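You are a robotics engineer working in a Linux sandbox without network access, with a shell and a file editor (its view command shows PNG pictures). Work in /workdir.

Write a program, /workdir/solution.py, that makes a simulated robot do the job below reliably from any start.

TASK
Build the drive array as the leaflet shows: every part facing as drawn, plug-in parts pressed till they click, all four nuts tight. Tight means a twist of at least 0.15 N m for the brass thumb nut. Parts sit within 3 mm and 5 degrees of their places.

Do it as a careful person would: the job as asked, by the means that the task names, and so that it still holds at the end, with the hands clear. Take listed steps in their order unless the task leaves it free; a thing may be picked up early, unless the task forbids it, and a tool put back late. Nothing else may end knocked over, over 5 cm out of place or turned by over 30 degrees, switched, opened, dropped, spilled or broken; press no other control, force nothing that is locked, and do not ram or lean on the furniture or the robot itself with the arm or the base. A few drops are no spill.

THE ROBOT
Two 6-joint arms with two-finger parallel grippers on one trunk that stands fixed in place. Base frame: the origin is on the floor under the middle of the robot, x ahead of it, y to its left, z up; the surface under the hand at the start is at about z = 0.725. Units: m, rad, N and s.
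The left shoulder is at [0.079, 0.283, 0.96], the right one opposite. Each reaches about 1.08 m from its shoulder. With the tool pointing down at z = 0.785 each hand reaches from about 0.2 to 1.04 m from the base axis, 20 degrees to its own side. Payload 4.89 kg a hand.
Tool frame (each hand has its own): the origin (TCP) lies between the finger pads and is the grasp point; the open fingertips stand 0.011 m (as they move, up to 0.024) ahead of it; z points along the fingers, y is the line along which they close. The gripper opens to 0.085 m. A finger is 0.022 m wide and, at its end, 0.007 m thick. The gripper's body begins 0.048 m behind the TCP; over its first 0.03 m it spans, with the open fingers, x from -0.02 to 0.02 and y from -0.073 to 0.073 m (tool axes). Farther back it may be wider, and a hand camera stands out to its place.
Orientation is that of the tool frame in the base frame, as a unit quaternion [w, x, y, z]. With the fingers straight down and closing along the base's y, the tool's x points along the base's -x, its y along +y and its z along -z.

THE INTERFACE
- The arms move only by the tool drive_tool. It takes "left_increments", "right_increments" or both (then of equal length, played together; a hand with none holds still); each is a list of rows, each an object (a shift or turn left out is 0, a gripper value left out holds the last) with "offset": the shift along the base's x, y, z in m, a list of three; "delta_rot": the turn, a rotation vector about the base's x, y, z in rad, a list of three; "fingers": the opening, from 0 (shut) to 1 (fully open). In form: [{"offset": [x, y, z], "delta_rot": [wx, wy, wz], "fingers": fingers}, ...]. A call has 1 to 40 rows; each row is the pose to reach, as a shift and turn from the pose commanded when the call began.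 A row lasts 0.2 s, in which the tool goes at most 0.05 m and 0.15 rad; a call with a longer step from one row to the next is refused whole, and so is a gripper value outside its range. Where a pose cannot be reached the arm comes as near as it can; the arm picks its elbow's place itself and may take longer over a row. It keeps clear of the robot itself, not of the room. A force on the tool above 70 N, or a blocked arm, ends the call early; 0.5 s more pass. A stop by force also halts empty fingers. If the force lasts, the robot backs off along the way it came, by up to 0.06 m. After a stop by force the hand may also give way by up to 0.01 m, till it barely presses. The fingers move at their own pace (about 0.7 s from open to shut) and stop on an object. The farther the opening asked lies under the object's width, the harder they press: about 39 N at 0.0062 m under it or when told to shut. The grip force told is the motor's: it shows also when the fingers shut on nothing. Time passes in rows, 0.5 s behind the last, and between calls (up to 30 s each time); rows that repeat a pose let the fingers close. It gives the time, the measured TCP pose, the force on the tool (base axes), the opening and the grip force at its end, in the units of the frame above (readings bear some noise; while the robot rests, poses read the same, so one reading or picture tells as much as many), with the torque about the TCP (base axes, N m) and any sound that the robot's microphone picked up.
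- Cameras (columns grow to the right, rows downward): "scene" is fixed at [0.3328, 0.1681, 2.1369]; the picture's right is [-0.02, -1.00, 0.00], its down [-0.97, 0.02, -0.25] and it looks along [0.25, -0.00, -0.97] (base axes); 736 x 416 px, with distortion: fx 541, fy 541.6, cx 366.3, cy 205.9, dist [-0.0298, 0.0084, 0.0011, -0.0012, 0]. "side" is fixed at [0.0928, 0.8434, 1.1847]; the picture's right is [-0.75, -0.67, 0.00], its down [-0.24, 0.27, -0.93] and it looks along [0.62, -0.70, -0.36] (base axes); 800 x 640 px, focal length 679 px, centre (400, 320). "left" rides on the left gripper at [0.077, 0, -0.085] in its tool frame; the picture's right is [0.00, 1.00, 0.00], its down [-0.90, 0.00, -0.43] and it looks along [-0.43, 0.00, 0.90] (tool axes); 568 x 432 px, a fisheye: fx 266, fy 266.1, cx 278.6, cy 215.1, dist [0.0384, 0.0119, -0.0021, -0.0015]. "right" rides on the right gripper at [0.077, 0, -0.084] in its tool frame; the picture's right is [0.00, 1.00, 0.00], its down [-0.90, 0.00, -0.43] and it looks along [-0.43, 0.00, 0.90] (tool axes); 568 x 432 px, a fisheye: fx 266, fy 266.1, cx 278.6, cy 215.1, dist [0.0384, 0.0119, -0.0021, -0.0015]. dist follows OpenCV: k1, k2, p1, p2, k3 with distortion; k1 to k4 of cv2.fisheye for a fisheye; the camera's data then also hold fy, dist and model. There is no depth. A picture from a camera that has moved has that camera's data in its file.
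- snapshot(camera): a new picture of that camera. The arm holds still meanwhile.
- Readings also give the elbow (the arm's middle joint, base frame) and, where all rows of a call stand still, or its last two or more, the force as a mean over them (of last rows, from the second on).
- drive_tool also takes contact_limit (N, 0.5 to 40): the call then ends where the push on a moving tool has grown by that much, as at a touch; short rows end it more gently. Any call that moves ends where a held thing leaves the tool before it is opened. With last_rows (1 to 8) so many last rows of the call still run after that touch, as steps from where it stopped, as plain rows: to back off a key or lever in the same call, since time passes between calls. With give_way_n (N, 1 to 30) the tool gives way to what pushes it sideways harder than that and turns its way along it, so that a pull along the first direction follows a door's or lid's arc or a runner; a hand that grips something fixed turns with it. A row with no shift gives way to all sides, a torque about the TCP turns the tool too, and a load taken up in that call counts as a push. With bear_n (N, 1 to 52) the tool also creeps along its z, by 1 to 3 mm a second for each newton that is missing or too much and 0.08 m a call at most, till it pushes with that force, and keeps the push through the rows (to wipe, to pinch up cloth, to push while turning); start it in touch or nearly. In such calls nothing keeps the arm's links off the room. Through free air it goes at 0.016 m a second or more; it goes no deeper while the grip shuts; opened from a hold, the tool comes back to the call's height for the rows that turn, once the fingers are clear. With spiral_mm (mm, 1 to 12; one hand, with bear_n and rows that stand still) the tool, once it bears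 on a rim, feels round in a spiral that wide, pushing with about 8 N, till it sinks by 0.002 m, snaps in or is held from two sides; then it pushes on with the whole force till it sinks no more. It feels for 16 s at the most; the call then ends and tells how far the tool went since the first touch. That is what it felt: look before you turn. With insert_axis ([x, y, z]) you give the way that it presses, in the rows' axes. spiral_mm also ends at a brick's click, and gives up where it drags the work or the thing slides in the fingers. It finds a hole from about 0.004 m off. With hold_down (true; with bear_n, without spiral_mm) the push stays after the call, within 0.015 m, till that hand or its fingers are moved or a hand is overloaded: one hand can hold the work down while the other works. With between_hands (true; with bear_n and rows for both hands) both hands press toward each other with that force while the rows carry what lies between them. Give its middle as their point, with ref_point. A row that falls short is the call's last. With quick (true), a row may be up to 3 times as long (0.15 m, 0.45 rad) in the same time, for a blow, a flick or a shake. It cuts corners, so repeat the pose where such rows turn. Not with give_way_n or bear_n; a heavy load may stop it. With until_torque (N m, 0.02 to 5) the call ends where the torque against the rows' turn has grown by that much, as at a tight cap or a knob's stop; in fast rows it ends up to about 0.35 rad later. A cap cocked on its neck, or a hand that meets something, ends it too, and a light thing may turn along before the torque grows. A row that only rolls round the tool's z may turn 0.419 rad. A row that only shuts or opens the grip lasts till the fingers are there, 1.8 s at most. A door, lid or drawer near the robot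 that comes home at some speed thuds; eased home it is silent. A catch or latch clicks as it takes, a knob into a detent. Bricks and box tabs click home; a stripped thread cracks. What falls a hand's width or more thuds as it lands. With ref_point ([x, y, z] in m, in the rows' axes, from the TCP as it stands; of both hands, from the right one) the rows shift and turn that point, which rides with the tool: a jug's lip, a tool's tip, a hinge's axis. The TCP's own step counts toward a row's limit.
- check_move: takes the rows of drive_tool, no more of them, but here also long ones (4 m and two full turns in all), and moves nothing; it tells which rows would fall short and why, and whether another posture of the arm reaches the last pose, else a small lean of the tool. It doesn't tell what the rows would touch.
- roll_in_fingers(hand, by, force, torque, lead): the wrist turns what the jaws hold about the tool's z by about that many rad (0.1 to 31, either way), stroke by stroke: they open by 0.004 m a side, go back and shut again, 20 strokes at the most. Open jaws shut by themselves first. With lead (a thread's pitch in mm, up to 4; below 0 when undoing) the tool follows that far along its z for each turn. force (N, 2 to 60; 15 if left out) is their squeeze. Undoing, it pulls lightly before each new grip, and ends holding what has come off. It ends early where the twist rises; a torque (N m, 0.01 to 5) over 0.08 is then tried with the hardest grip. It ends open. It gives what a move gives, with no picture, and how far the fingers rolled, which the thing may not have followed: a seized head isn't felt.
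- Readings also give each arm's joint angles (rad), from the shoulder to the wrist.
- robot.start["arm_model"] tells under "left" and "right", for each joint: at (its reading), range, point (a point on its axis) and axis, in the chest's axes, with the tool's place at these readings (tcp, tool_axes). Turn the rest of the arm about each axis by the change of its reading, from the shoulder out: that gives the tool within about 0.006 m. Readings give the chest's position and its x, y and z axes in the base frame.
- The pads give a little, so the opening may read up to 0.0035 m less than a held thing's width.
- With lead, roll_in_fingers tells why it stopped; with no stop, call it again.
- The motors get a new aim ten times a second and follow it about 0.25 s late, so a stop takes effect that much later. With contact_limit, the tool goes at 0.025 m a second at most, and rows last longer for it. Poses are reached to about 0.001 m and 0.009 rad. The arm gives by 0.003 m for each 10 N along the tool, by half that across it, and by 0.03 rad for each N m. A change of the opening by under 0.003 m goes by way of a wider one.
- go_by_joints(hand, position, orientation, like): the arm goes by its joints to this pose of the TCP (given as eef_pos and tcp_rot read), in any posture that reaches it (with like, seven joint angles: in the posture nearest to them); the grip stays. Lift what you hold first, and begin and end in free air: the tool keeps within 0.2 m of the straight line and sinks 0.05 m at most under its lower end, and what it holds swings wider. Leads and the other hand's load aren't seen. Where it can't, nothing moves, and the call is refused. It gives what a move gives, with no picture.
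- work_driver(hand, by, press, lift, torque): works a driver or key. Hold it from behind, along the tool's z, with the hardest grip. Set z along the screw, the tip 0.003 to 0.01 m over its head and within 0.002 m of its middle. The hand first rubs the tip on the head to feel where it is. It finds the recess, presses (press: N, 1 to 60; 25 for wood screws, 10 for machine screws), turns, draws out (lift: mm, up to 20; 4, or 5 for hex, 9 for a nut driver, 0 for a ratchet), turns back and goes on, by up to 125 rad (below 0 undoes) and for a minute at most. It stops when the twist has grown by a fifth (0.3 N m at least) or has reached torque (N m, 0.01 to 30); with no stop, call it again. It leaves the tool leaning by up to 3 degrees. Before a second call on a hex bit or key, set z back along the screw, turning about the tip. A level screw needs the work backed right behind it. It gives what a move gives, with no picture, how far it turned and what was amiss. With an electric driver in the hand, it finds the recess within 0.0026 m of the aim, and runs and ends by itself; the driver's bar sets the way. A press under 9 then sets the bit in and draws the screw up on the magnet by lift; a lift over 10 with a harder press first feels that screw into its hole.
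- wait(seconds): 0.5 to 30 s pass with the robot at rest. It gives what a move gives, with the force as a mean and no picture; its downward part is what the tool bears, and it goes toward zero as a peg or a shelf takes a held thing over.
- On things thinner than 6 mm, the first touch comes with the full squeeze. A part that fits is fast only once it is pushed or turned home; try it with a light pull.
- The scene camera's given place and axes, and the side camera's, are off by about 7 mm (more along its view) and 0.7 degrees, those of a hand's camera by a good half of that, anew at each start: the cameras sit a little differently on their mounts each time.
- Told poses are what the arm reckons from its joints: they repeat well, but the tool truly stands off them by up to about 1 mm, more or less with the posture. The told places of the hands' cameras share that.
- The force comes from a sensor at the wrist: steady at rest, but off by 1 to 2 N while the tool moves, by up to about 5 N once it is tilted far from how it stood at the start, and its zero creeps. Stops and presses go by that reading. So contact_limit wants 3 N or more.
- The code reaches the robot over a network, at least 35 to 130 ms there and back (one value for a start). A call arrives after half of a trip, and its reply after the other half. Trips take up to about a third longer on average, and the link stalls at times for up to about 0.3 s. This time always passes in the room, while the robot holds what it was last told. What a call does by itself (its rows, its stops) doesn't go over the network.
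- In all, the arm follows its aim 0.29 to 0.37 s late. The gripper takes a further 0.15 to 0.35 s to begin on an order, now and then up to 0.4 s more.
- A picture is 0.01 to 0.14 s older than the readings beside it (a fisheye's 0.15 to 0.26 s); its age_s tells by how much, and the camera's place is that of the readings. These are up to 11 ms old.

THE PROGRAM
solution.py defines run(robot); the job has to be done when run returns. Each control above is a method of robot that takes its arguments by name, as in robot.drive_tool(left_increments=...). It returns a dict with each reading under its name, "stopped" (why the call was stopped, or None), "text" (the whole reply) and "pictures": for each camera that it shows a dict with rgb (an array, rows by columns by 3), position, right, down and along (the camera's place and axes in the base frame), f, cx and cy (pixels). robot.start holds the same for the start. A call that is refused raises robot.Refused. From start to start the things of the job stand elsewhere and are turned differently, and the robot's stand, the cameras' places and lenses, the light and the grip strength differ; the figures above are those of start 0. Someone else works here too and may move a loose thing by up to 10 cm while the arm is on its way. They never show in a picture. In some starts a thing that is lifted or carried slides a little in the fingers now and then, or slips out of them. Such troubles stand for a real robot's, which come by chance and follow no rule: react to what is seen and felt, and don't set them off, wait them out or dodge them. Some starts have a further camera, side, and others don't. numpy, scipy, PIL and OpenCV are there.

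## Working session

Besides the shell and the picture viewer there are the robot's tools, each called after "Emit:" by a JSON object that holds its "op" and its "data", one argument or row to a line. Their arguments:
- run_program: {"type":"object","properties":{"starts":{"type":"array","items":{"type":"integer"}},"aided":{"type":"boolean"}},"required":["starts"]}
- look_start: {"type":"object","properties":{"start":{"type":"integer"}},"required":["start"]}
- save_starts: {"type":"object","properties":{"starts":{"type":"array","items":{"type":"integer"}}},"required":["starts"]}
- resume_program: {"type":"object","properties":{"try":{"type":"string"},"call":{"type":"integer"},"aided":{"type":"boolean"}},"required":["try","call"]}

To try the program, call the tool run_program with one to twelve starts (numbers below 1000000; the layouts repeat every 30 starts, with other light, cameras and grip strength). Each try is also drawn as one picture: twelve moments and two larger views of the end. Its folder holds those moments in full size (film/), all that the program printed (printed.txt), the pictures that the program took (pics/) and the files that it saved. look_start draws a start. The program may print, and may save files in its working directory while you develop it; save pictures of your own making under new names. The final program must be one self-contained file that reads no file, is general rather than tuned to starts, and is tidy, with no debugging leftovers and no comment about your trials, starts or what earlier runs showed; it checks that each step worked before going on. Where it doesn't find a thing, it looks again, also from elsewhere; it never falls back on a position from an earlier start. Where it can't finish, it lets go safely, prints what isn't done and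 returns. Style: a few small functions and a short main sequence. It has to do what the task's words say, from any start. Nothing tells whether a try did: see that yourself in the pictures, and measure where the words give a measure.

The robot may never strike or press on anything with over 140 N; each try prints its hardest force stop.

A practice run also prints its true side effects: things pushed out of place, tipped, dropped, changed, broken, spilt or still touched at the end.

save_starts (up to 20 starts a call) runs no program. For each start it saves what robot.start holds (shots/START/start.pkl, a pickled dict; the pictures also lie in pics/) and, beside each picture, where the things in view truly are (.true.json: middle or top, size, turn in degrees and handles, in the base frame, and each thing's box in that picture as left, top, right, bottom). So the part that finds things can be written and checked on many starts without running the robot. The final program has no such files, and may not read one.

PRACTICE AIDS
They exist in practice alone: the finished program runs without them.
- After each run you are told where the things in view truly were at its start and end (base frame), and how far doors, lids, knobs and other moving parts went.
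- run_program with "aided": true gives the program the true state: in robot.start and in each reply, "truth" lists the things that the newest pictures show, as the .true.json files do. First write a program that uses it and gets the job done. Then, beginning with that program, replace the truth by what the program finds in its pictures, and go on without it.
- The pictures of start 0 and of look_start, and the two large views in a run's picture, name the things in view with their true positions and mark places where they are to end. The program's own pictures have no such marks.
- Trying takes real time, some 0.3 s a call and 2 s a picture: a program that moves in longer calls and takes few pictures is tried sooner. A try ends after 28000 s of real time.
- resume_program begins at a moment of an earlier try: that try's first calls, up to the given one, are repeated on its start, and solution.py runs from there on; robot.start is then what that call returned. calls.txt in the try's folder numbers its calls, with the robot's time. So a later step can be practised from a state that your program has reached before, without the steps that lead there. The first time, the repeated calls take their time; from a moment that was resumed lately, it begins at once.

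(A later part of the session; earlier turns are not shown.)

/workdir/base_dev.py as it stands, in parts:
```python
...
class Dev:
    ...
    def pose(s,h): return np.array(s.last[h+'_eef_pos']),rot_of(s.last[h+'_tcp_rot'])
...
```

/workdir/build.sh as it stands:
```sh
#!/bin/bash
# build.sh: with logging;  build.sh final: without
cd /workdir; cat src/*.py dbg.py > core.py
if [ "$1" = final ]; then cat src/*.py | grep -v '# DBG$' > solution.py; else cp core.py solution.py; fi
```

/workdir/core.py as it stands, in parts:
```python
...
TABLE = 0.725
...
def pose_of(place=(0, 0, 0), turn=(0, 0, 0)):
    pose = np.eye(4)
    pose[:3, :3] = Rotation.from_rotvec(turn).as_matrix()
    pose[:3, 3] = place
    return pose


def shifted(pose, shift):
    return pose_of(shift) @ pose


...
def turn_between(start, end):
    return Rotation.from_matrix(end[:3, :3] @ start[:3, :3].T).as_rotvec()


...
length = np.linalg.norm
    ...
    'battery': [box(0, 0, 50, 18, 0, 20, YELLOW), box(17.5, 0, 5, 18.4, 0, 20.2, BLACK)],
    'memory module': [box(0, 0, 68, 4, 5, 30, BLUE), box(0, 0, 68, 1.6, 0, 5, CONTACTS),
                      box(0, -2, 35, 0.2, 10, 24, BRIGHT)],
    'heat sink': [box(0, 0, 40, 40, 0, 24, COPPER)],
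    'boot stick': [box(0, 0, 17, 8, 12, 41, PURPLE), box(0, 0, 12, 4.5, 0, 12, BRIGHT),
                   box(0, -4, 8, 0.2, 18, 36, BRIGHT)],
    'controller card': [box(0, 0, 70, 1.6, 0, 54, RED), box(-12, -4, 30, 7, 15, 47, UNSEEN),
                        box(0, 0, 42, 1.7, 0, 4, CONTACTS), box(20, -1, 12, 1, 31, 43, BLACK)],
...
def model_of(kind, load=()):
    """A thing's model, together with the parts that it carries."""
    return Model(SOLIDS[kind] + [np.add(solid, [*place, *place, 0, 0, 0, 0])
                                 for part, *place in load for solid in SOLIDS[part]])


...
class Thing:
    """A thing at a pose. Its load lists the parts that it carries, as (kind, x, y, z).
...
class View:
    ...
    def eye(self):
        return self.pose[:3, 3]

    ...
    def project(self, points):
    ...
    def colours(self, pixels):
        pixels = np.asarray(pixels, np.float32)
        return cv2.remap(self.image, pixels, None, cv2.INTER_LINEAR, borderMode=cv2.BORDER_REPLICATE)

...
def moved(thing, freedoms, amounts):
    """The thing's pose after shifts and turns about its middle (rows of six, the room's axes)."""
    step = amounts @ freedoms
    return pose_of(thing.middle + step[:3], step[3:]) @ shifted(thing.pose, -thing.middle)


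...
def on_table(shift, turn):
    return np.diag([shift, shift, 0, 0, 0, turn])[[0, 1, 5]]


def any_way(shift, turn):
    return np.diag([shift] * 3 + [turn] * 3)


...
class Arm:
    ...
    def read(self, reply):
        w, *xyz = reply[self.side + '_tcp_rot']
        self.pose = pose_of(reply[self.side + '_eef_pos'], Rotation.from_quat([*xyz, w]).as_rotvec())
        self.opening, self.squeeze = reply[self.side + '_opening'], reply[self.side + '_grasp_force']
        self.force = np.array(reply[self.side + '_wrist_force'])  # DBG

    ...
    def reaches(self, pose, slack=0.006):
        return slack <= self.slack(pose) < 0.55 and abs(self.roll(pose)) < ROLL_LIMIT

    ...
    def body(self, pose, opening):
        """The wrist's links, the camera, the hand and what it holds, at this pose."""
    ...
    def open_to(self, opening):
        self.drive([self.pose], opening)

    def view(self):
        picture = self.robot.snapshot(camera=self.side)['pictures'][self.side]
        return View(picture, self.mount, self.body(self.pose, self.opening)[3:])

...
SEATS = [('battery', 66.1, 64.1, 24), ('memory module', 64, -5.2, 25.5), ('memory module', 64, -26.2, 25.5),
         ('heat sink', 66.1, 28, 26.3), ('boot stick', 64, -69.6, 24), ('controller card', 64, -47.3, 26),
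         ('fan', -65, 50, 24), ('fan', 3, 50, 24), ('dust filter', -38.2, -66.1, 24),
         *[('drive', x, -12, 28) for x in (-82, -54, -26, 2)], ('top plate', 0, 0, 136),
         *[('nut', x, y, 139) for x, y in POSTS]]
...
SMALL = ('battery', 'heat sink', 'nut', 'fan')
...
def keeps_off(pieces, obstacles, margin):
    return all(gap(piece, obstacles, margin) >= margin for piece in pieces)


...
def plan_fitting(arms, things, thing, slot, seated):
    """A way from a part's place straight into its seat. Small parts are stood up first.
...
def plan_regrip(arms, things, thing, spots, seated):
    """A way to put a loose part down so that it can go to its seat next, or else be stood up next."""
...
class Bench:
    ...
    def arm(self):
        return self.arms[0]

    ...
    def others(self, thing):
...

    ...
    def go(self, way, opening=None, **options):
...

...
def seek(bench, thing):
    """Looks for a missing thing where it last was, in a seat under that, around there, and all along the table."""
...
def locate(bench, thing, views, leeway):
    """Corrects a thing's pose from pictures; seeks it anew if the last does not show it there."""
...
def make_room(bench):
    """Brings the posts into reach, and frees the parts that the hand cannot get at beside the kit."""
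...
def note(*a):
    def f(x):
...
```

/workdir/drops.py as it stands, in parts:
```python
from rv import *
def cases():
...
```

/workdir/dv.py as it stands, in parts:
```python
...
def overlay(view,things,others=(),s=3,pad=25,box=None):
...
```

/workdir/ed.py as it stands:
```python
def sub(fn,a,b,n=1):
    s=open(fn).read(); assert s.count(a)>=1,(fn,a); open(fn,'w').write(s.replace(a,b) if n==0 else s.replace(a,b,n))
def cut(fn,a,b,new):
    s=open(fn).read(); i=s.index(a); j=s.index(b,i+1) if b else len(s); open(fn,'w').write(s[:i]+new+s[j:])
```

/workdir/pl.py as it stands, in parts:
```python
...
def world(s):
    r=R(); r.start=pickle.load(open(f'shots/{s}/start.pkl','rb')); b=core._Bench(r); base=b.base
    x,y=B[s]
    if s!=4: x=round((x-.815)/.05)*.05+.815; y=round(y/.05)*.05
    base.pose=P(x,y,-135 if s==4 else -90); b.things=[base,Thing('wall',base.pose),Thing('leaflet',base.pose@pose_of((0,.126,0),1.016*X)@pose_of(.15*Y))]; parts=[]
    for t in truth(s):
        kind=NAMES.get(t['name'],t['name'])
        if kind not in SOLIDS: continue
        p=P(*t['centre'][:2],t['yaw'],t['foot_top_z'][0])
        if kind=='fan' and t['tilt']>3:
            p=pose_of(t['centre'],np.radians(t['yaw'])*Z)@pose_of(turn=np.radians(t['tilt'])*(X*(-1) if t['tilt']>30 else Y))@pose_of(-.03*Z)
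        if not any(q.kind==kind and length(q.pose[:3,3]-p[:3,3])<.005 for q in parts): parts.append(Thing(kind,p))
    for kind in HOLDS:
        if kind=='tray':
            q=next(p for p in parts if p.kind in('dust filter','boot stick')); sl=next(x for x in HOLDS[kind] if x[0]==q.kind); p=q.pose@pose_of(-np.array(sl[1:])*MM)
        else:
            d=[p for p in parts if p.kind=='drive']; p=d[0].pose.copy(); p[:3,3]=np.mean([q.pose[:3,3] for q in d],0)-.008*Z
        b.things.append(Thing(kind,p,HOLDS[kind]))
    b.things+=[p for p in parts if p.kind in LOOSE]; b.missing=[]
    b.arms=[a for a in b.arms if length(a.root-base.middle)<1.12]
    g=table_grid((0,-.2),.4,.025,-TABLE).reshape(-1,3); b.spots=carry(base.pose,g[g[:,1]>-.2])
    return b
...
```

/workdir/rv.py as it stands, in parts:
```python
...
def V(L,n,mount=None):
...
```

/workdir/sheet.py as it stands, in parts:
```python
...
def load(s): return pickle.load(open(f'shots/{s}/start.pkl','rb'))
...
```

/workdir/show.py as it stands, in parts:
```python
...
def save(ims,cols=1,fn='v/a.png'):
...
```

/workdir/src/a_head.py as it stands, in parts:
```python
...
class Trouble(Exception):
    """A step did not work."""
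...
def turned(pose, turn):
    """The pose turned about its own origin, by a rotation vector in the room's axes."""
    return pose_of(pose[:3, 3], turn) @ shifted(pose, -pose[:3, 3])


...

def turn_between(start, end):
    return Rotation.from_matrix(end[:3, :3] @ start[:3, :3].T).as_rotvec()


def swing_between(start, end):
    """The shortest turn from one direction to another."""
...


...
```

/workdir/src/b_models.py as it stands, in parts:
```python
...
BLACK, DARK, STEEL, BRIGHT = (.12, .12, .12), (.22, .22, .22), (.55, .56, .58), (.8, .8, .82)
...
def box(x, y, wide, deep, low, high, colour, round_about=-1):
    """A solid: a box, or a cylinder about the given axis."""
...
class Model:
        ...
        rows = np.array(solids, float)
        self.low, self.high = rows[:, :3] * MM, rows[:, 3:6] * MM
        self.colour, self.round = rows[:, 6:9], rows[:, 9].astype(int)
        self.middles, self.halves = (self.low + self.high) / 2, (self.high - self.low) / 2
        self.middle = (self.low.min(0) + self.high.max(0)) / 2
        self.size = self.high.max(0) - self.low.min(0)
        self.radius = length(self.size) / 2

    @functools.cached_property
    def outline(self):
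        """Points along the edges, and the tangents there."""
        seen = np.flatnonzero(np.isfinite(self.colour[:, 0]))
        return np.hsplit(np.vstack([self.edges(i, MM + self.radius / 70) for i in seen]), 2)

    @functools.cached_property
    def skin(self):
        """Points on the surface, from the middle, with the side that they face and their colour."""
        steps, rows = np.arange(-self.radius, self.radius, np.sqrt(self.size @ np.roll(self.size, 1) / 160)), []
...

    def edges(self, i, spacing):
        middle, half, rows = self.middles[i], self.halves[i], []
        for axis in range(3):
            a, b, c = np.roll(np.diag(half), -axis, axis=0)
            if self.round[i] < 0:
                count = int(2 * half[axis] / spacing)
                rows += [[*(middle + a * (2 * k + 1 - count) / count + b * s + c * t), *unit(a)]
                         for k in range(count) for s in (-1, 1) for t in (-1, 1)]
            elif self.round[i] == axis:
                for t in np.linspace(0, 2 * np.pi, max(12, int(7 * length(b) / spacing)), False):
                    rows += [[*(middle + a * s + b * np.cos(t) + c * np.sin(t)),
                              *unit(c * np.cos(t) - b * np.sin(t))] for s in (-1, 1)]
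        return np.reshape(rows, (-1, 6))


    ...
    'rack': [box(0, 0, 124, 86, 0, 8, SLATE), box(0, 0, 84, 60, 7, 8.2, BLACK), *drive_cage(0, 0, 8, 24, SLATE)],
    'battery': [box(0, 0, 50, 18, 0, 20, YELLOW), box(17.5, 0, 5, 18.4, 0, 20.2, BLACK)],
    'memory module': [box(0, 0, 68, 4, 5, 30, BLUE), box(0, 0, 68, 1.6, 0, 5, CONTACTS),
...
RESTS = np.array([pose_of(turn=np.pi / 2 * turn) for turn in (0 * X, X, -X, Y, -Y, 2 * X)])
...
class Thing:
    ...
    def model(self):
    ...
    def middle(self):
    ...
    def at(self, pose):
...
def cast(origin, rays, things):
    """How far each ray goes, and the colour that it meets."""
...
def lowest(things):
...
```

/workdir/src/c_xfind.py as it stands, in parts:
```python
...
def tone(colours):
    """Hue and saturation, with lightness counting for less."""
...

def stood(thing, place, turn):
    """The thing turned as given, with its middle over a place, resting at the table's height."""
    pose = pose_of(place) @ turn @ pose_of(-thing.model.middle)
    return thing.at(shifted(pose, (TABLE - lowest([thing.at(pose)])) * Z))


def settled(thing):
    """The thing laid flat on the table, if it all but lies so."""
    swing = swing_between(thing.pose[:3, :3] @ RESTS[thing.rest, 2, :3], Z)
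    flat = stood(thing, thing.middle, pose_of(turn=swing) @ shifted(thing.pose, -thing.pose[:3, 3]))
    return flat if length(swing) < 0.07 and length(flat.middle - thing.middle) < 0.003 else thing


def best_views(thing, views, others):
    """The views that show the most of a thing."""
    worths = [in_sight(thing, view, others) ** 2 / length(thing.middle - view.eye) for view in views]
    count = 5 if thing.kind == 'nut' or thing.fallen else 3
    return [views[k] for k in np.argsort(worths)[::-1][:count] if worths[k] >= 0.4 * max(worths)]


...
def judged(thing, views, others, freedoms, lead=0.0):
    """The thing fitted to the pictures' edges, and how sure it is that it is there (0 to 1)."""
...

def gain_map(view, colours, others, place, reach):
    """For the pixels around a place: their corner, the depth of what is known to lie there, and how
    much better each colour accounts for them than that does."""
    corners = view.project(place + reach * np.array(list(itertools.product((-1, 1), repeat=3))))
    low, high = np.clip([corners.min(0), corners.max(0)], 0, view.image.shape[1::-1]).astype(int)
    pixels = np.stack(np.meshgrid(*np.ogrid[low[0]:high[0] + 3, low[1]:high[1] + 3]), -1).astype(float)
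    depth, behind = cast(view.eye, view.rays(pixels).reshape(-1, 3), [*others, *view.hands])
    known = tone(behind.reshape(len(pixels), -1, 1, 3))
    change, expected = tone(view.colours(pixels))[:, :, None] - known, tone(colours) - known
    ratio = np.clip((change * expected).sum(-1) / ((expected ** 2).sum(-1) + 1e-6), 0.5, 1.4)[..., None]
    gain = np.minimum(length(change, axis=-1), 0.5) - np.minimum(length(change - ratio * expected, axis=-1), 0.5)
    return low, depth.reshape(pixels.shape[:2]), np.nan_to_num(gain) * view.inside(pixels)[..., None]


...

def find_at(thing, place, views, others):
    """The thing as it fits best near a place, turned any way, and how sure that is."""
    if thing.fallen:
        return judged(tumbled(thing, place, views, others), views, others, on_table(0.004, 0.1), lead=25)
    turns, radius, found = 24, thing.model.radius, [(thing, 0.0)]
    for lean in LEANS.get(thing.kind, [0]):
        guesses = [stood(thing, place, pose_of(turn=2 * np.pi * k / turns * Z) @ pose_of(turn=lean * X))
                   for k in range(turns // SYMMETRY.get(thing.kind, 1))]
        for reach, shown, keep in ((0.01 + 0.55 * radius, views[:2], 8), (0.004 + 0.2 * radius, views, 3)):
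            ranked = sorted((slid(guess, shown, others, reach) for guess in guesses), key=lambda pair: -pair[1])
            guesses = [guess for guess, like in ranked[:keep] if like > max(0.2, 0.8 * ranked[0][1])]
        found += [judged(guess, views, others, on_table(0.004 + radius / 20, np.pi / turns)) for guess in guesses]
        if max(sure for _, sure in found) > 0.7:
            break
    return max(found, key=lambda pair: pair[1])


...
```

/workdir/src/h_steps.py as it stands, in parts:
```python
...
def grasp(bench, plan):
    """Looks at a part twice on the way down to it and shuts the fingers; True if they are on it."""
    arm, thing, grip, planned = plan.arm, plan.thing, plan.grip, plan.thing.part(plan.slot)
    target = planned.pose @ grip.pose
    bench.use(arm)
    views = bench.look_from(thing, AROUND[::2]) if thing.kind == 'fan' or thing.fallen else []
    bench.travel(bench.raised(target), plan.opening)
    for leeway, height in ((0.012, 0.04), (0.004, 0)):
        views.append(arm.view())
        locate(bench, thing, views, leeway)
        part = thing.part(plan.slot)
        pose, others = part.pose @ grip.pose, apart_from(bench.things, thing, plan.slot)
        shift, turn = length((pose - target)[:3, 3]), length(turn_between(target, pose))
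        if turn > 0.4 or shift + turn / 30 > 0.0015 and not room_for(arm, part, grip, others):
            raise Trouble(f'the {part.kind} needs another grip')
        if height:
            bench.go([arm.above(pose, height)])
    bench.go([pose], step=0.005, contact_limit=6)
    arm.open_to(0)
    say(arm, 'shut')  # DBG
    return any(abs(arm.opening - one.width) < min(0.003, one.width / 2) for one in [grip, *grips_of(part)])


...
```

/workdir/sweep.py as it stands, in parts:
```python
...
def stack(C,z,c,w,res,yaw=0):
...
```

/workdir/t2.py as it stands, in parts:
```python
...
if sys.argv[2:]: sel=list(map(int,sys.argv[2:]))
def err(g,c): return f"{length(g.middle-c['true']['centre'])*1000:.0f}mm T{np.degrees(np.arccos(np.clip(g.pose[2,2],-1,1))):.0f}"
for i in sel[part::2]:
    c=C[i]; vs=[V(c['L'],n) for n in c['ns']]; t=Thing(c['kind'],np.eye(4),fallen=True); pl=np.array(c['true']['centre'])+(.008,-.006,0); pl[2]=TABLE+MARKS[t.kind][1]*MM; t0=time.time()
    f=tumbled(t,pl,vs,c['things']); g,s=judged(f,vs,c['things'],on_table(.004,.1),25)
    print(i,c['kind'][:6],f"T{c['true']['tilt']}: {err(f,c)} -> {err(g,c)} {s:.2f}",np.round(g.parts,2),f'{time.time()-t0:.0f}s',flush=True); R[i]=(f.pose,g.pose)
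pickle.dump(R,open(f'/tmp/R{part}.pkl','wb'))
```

```bash
cd /workdir && export OMP_NUM_THREADS=1 OPENBLAS_NUM_THREADS=1; python - <<'E'
from ed import *
f='src/c_xfind.py'
cut(f,"def gain_map(","def find_at(",'''def colour_gauge(view, others, place, reach):
    """A function that tells how much better a thing near a place accounts for the colours than the others do."""
    corners = view.project(place + reach * np.vstack([np.eye(3), -np.eye(3)]))
    low, high = np.clip([corners.min(0), corners.max(0)], 0, view.image.shape[1::-1])
    pixels = np.stack(np.meshgrid(*np.linspace(low, high, 56).T), -1)
    rays, inside = view.rays(pixels).reshape(-1, 3), view.inside(pixels).ravel()
    farthest, behind = cast(view.eye, rays, [*others, *view.hands])
    known = tone(behind)
    changes = tone(view.colours(pixels)).reshape(-1, 4) - known

    def gain(thing, worst):
        depth, colour = cast(view.eye, rays, [thing])
        hit = inside & (depth < farthest)
        change, expected = changes[hit], tone(colour[hit]) - known[hit]
        ratio = np.clip((change * expected).sum(1) / ((expected ** 2).sum(1) + 1e-6), 0.5, 1.4)[:, None]
        before, after = np.minimum(length([change, change - ratio * expected], axis=2), 0.5)
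        return np.nansum(np.maximum(before - after, worst))

    return gain


def climbed(things, merit, random):
    """The best of the things after random steps uphill; the steps shrink, and so does the field."""
    field = [(merit(thing), thing) for thing in things]
    for count, scale in zip(np.repeat((24, 12, 6, 3, 1), 3), np.geomspace(1, 0.04, 15)):
        field = sorted(field, key=lambda pair: -pair[0])[:count]
        for k in np.arange(96) % count:
            best, thing = field[k]
            thing = thing.at(moved(thing, any_way(thing.model.radius / 7, 0.3), scale * random.normal(size=6)))
            thing = thing.at(shifted(thing.pose, max(TABLE - lowest([thing]), 0) * Z))
            if (worth := merit(thing)) > best:
                field[k] = worth, thing
    return field[0][1]


def tumbled(thing, place, views, others):
    """The part, lying any way near a place, as it best accounts for the pictures' colours."""
    random, cube = np.random.default_rng(0), Rotation.create_group('O').as_rotvec()
    gauges = [colour_gauge(view, others, place, thing.model.radius + 0.03) for view in views]

    def merit(one, worst):
        return sum(gauge(one, worst) for gauge in gauges) * (1 - 0.005 * length(turn_between(thing.pose, one.pose)))

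    def placed(middle, turn):
        return thing.at(pose_of(middle) @ turn @ pose_of(-thing.model.middle))

    starts = [placed(place + random.uniform(-0.02, 0.02, 3) + random.uniform(0, 0.03) * Z,
                     pose_of(turn=random.uniform(0, 7) * Z) @ pose_of(turn=random.choice(cube))) for _ in range(800)]
    best = climbed(starts, lambda one: merit(one, -0.1), random)
    turns = [shifted(best.pose, -best.pose[:3, 3]) @ pose_of(turn=turn) for turn in cube]
    return climbed([placed(best.middle, turn) for turn in turns], lambda one: merit(one, -0.5), random)


''')
cut('src/b_models.py',"    @functools.cached_property\n    def skin","    def edges(","")
E
./build.sh; sed -i "s/t=Thing(c\['kind'\],np.eye(4),fallen=True)/t=Thing(c['kind'],c['pose'],fallen=True)/" t2.py; (python t2.py 0 & python t2.py 1; wait) | sort -n
```

```text
2 boot s T90: 55mm T90 -> 54mm T86 0.09 [0.15 0.37] 7s
4 memory T109: 2mm T108 -> 2mm T108 0.72 [0.84 0.73] 10s
5 fan T91: 2mm T83 -> 2mm T80 0.77 [0.9  0.72] 11s
6 nut T54: 2mm T61 -> 2mm T56 0.60 [0.7  0.72] 10s
8 dust f T0: 2mm T6 -> 3mm T5 0.44 [0.54 0.66] 10s
10 batter T90: 2mm T177 -> 1mm T180 0.71 [0.79 0.83] 9s
11 nut T54: 2mm T56 -> 2mm T59 0.54 [0.63 0.73] 7s
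14 contro T90: 3mm T90 -> 2mm T90 0.60 [0.64 0.88] 12s
16 dust f T88: 3mm T86 -> 1mm T91 0.74 [0.84 0.79] 12s
18 nut T90: 1mm T87 -> 2mm T90 0.69 [0.8  0.73] 9s
20 boot s T0: 3mm T5 -> 2mm T2 0.31 [0.55 0.32] 9s
21 nut T90: 2mm T88 -> 1mm T89 0.74 [0.83 0.79] 7s
26 dust f T91: 3mm T85 -> 1mm T87 0.76 [0.9 0.7] 12s
27 boot s T90: 2mm T89 -> 1mm T95 0.52 [0.71 0.53] 7s
33 nut T180: 2mm T166 -> 0mm T178 0.72 [0.84 0.74] 9s
34 drive T90: 23mm T55 -> 23mm T53 0.00 [0.22 0.4 ] 16s
36 dust f T0: 36mm T82 -> 34mm T78 0.19 [0.3  0.41] 12s
37 nut T180: 6mm T136 -> 3mm T128 0.54 [0.62 0.75] 7s
38 batter T0: 2mm T86 -> 3mm T90 0.45 [0.57 0.64] 9s
41 fan T93: 35mm T42 -> 38mm T48 0.15 [0.17 0.8 ] 8s
42 contro T106: 2mm T78 -> 1mm T74 0.56 [0.61 0.87] 14s
43 dust f T77: 24mm T86 -> 24mm T88 0.13 [0.18 0.53] 14s
45 nut T90: 1mm T97 -> 2mm T90 0.55 [0.67 0.68] 8s
46 drive T6: 52mm T82 -> 52mm T88 0.19 [0.29 0.42] 17s
50 memory T66: 1mm T69 -> 1mm T65 0.66 [0.81 0.66] 10s
52 drive T75: 18mm T63 -> 14mm T63 0.15 [0.23 0.44] 16s
53 boot s T90: 2mm T90 -> 1mm T87 0.60 [0.87 0.48] 9s
54 nut T180: 2mm T174 -> 0mm T180 0.65 [0.78 0.69] 7s
55 contro T41: 1mm T42 -> 1mm T41 0.77 [0.81 0.89] 12s
58 contro T71: 3mm T73 -> 1mm T71 0.28 [0.44 0.41] 12s
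60 boot s T90: 1mm T96 -> 1mm T93 0.49 [0.61 0.64] 7s
65 memory T5: 3mm T2 -> 2mm T4 0.45 [0.66 0.46] 10s
```

```bash
cd /workdir && export OMP_NUM_THREADS=1 OPENBLAS_NUM_THREADS=1; cat > t4.py <<'E'
from drops import *
C=cases(); ims=[]; R={**pickle.load(open('/tmp/R0.pkl','rb')),**pickle.load(open('/tmp/R1.pkl','rb'))}
for i in map(int,sys.argv[1:]):
    c=C[i]; vs=[V(c['L'],n) for n in c['ns']]; k=c['kind']; m=model_of(k); t=Thing(k,pose_of(np.array(c['true']['centre'])-m.middle))
    for v in vs:
        px=v.project(t.middle+(m.radius+.004)*np.vstack([np.eye(3),-np.eye(3)])); box=(*np.maximum(px.min(0),0),*np.maximum(px.max(0),10))
        for th in ([],[Thing(k,R[i][1])]):
            im=overlay(v,th,c['things'],s=4,box=box)
            if min(im.shape[:2])<2: im=np.zeros((9,9,3),np.uint8)
            q=165/max(im.shape); ims.append(cv2.resize(im,None,fx=q,fy=q))
show.save(ims,6)
E
python t4.py 37 10 38 41 36
```

```text
(no output)
```

View /workdir/v/a.png

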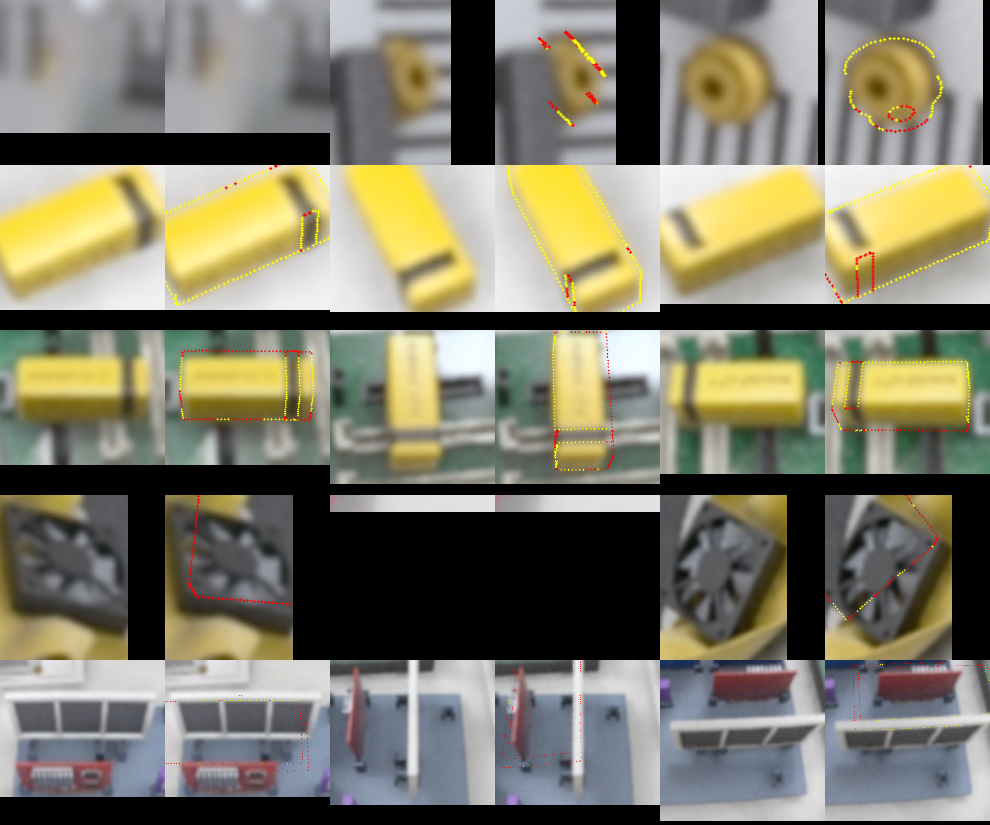

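```bash
cd /workdir && export OMP_NUM_THREADS=1 OPENBLAS_NUM_THREADS=1; python - <<'E'
from ed import *
f='src/c_xfind.py'
sub('src/b_models.py',"box(17.5, 0, 5, 18.4, 0, 20.2, BLACK)","box(17.5, 0, 5, 18.4, 3, 20.2, BLACK)")
cut(f,"def settled(","def best_views(",'''def placed(thing, middle, turn):
    return thing.at(pose_of(middle) @ turn @ pose_of(-thing.model.middle))


def settled(thing):
    """The thing laid level, and on the table, if it all but lies so. A nut on its side gets a level x."""
    if thing.kind == 'nut' and abs(thing.pose[2, 2]) < 0.9:
        thing = thing.at(thing.pose @ pose_of(turn=np.arctan2(-thing.pose[2, 0], thing.pose[2, 1]) * Z))
    swing = swing_between(thing.pose[:3, :3] @ RESTS[thing.rest, 2, :3], Z)
    if length(swing) > max(0.07, 0.003 / thing.model.radius):
        return thing
    level = placed(thing, thing.middle, pose_of(turn=swing) @ turn_of(thing.pose))
    return stood(thing, thing.middle, turn_of(level.pose)) if lowest([level]) < TABLE + 0.0025 else level


''')
# order: placed before stood
s=open(f).read()
a=s.index("def placed("); b=s.index("def settled("); p=s[a:b]; s=s[:a]+s[b:]
s=s.replace("def stood(",p+"def stood(")
s=s.replace("""    pose = pose_of(place) @ turn @ pose_of(-thing.model.middle)
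    return thing.at(shifted(pose, (TABLE - lowest([thing.at(pose)])) * Z))
""","""    return placed(thing, place + (TABLE - lowest([placed(thing, place, turn)])) * Z, turn)
""")
open(f,'w').write(s)
sub('src/a_head.py',"def turn_between(","def turn_of(pose):\n    return shifted(pose, -pose[:3, 3])\n\n\ndef turn_between(")
sub('src/a_head.py',"turn) @ shifted(pose, -pose[:3, 3])","turn) @ turn_of(pose)")
cut(f,"def tumbled(","    turns, radius, found =",'''def tumbled(thing, place, views, others):
    """The part, lying any way near a place, as it best accounts for the pictures' colours.

    Of poses that look alike, the one that is least turned from the part's last is taken.
    """
    random = np.random.default_rng(0)
    cube = [pose_of(turn=turn) for turn in Rotation.create_group('O').as_rotvec()]
    gauges = [colour_gauge(view, others, place, thing.model.radius + 0.03) for view in views]

    def merit(one, worst):
        return sum(gauge(one, worst) for gauge in gauges) * (1 - 0.012 * length(turn_between(thing.pose, one.pose)))

    starts = [placed(thing, place + random.uniform((-0.02, -0.02, -0.01), (0.02, 0.02, 0.045)),
                     pose_of(turn=random.uniform(0, 7) * Z) @ random.choice(RESTS)) for _ in range(800)]
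    best = climbed([thing, *starts], lambda one: merit(one, -0.1), random)
    starts = [placed(thing, best.middle, turn_of(best.pose) @ turn) for turn in cube]
    return climbed(starts, lambda one: merit(one, -0.5), random)


def find_at(thing, place, views, others):
    """The thing as it fits best near a place, turned any way, and how sure that is."""
''')
sub(f,"""    turns, radius, found = 24, thing.model.radius, [(thing, 0.0)]
""","""    turns, radius, found = 24, thing.model.radius, [(thing, 0.0)]
    if thing.fallen:
        seen, sure = judged(tumbled(thing, place, views, others), views, others, on_table(0.004, 0.1), lead=25)
        found.append((seen, 1.3 * sure))
""")
sub(f,"""        guesses = [stood(thing, place,""","""        if max(sure for _, sure in found) > 0.7:
            break
        guesses = [stood(thing, place,""")
sub(f,"""for guess in guesses]
        if max(sure for _, sure in found) > 0.7:
            break
""","""for guess in guesses]
""")
sub('src/h_steps.py',"""        views.append(arm.view())
        locate(bench, thing, views, leeway)
        part =""","""        views.append(arm.view())
        if thing.fallen and thing.kind == 'nut' and not height:
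            seen = settled(tumbled(thing, thing.middle, views, bench.others(thing)))
            thing.pose = seen.pose if seen.pose[:3, 2] @ thing.pose[:3, 2] < 0.8 else thing.pose
        locate(bench, thing, views, leeway)
        part =""")
E
./build.sh; cat > t5.py <<'E'
from drops import *
import time,pl
C=cases(); part=int(sys.argv[1]); R={}
sel=[i for i,c in enumerate(C) if not c['true'] or c['true']['centre'][2]>.7]
if sys.argv[2:]: sel=list(map(int,sys.argv[2:]))
def err(g,c): return (f"{length(g.middle-c['true']['centre'])*1000:.0f}mm" if c['true'] else f'z{(g.middle[2]-TABLE)*1000:.0f}')+f" T{np.degrees(np.arccos(np.clip(g.pose[2,2],-1,1))):.0f}"
core.note=lambda *a:None; core.true_of=lambda *a:''
for i in sel[part::2]:
    c=C[i]; vs=[V(c['L'],n) for n in c['ns']]; t0=time.time(); k=c['kind']
    b=pl.world(int(c['run'].split('start')[1])%30); b.things=list(c['things']); b.base=b.things[0]
    t=Thing(k,c['origin'] if length((c['origin']-c['pose'])[:2,3])<.015 else c['pose'],fallen=True); b.missing=[t]; calls=[vs]
    def look(*a):
        if calls: return calls.pop()
        raise Trouble('x')
    b.look_from=look; o='--'
    try:
        seek(b,t); o=err(t,c); R[i]=(t.pose,t.pose); o+=f' {time.time()-t0:.0f}s'
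        b.base.load=tuple(SEATS[:[s[0] for s in SEATS].index(k)]) if i not in (38,42,43,46,50) else ()
        seated=b.base.part(next(s for s in SEATS if s[0]==k))
        if p:=plan_fitting(b.arms,b.things,t,None,seated): o+=f' fit{p.cost:.1f}'
        elif p:=plan_regrip(b.arms,b.things,t,b.spots,seated): o+=f' regrip{p.cost:.1f}->{t.at(p.goal).rest}'
        else: o+=' NOPLAN'
    except Trouble: pass
    print(i,k[:6],f"T{c['true'] and c['true']['tilt']}: {o} {time.time()-t0:.0f}s",flush=True)
pickle.dump(R,open(f'/tmp/R{part}.pkl','wb'))
E
(timeout 570 python t5.py 0 > /tmp/o0 & timeout 570 python t5.py 1 > /tmp/o1; wait); cat /tmp/o0 /tmp/o1 | sort -n | paste - - | column -t -s$'\t'
```

```text
bash: column: command not found
```

```bash
cat /tmp/o0 /tmp/o1 | sort -n | paste - -
```

```text
0 nut TNone: z33 T0 27s NOPLAN 28s	1 drive T0: 1mm T0 2s fit0.3 2s
2 boot s T90: 2mm T94 8s NOPLAN 10s	3 batter T0: 1mm T0 0s fit0.2 1s
4 memory T109: 2mm T108 10s NOPLAN 12s	5 fan T91: 2mm T80 10s NOPLAN 11s
6 nut T54: 2mm T57 7s NOPLAN 8s	8 dust f T0: 3mm T5 19s fit0.6 19s
9 memory T9: 1mm T9 1s fit1.4 1s	10 batter T90: 1mm T180 9s regrip1.8->4 33s
11 nut T54: 64mm T0 0s fit0.1 1s	12 nut TNone: z7 T0 0s fit0.1 1s
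13 drive T0: 1mm T0 3s fit0.3 3s	14 contro T90: 2mm T90 13s NOPLAN 14s
15 boot s T0: 1mm T0 32s fit0.0 32s	16 dust f T88: 1mm T91 12s NOPLAN 14s
17 heat s T0: 1mm T0 0s fit0.4 1s	18 nut T90: 4mm T0 0s fit0.1 1s
19 drive T0: 1mm T0 1s fit0.3 1s	20 boot s T0: -- 45s
21 nut T90: 1mm T90 8s regrip0.8->0 10s	22 heat s T0: 2mm T0 7s fit0.4 8s
23 nut TNone: z7 T180 8s regrip2.3->3 29s	24 drive T0: 2mm T0 1s fit0.3 1s
25 heat s T0: 1mm T0 7s fit0.4 8s	26 dust f T91: 1mm T87 11s NOPLAN 12s
27 boot s T90: 1mm T90 10s NOPLAN 11s	28 nut T0: 1mm T0 0s fit0.1 1s
30 top pl T0: 2mm T0 5s fit0.1 5s	31 heat s T0: 1mm T6 8s regrip0.4->0 9s
32 nut T0: 56mm T0 0s fit0.1 0s	33 nut T180: 5mm T12 8s NOPLAN 9s
34 drive T90: -- 137s	35 memory T2: 2mm T0 1s fit0.6 1s
36 dust f T0: -- 58s	37 nut T180: 228mm T151 10s NOPLAN 53s
38 batter T0: -- 30s	39 nut TNone: z11 T158 8s NOPLAN 60s
40 drive T0: -- 31s	41 fan T93: 492mm T0 99s fit0.5 99s
42 contro T106: 3mm T69 8s NOPLAN 8s	43 dust f T77: -- 36s
44 nut TNone: z7 T0 5s fit0.1 6s	45 nut T90: 2mm T90 6s regrip1.3->0 8s
46 drive T6: -- 66s	47 nut T0: 0mm T0 0s fit0.2 0s
48 top pl T0: 1mm T0 3s fit0.1 3s	49 batter T0: 1mm T0 0s fit0.2 0s
50 memory T66: 2mm T65 5s NOPLAN 5s	51 nut TNone: z7 T0 0s NOPLAN 1s
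52 drive T75: -- 41s	53 boot s T90: 1mm T90 5s NOPLAN 6s
54 nut T180: 0mm T180 5s regrip2.1->2 18s	55 contro T41: 1mm T41 8s NOPLAN 13s
57 drive T0: 1mm T0 1s fit0.2 1s	59 nut TNone: z7 T0 4s NOPLAN 29s
61 nut TNone: z7 T0 0s fit0.1 0s	64 dust f T0: 3mm T0 1s fit0.6 1s
66 heat s T0: 1mm T0 0s fit0.4 0s	
```

```bash
cd /workdir && export OMP_NUM_THREADS=1 OPENBLAS_NUM_THREADS=1; cat > t6.py <<'E'
from pl import *
b=world(0); make_room(b); b.things=[t for t in b.things if t.kind not in SMALL]
for k,rests in (('boot stick',(1,2)),('memory module',(1,2)),('controller card',(1,2)),('drive',(3,4,1)),('fan',(1,2)),('heat sink',(1,3)),('battery',(1,2)),('nut',(1,5))):
    b.base.load=tuple(SEATS[:[s[0] for s in SEATS].index(k)]); seated=b.base.part(next(s for s in SEATS if s[0]==k)); o=[]; t0=time.time()
    for r in rests:
        for yaw in (.3,2.5):
            t=stood(Thing(k,np.eye(4),fallen=True),np.array([.62,.17,0]),pose_of(turn=yaw*Z)@RESTS[r]); t=settled(t); T=b.things+[t]
            if p:=plan_fitting(b.arms,T,t,None,seated): o.append(f'fit{p.cost:.1f}')
            elif p:=plan_regrip(b.arms,T,t,b.spots,seated): o.append(f'regrip{p.cost:.1f}->{t.at(p.goal).rest}')
            else: o.append('NO')
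    print(k,o,f'{time.time()-t0:.0f}s',flush=True)
E
timeout 500 python t6.py
```

```text
boot stick ['NO', 'NO', 'fit1.8', 'fit1.8'] 2s
memory module ['NO', 'NO', 'NO', 'NO'] 14s
controller card ['NO', 'NO', 'NO', 'NO'] 14s
drive ['NO', 'NO', 'fit2.9', 'regrip2.0->4', 'fit2.4', 'regrip1.1->1'] 8s
fan ['regrip1.7->0', 'regrip2.7->0', 'regrip1.7->0', 'regrip1.7->0'] 3s
heat sink ['regrip1.1->0', 'regrip1.5->0', 'regrip1.2->0', 'regrip0.9->0'] 4s
battery ['regrip1.8->3', 'regrip1.8->4', 'regrip2.8->0', 'regrip2.8->0'] 24s
nut ['regrip0.9->0', 'regrip1.1->1', 'regrip2.1->1', 'regrip2.1->2'] 32s
```

```bash
cd /workdir && ./build.sh && cat > exp6.py <<'E'

def screw_down(bench, place): pass
_pick_up, DONE = pick_up, set()
def pick_up(bench, plan):
    _pick_up(bench, plan); arm=plan.arm; n=len(bench.base.load)
    if n in (14,16) and n not in DONE and arm.held.kind=='nut':
        DONE.add(n); rng=np.random.default_rng(int(abs(arm.pose[0,3])*1e6))
        up=shifted(arm.pose,rng.uniform(.01,.03)*Z)
        for t in rng.permutation([.9,-.9]):
            q=up@pose_of(turn=t*Y)
            if arm.reaches(q) and keeps_off(arm.body(q,.04),bench.things,.01) and keeps_off(arm.body(up@pose_of(turn=t/2*Y),.04),bench.things,.01): bench.go([up,q]); break
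        note('HOOK drop',arm.part); arm.open_to(.04); arm.open_to(0)
E
cat core.py exp6.py > solution.py
```

```text
(no output)
```

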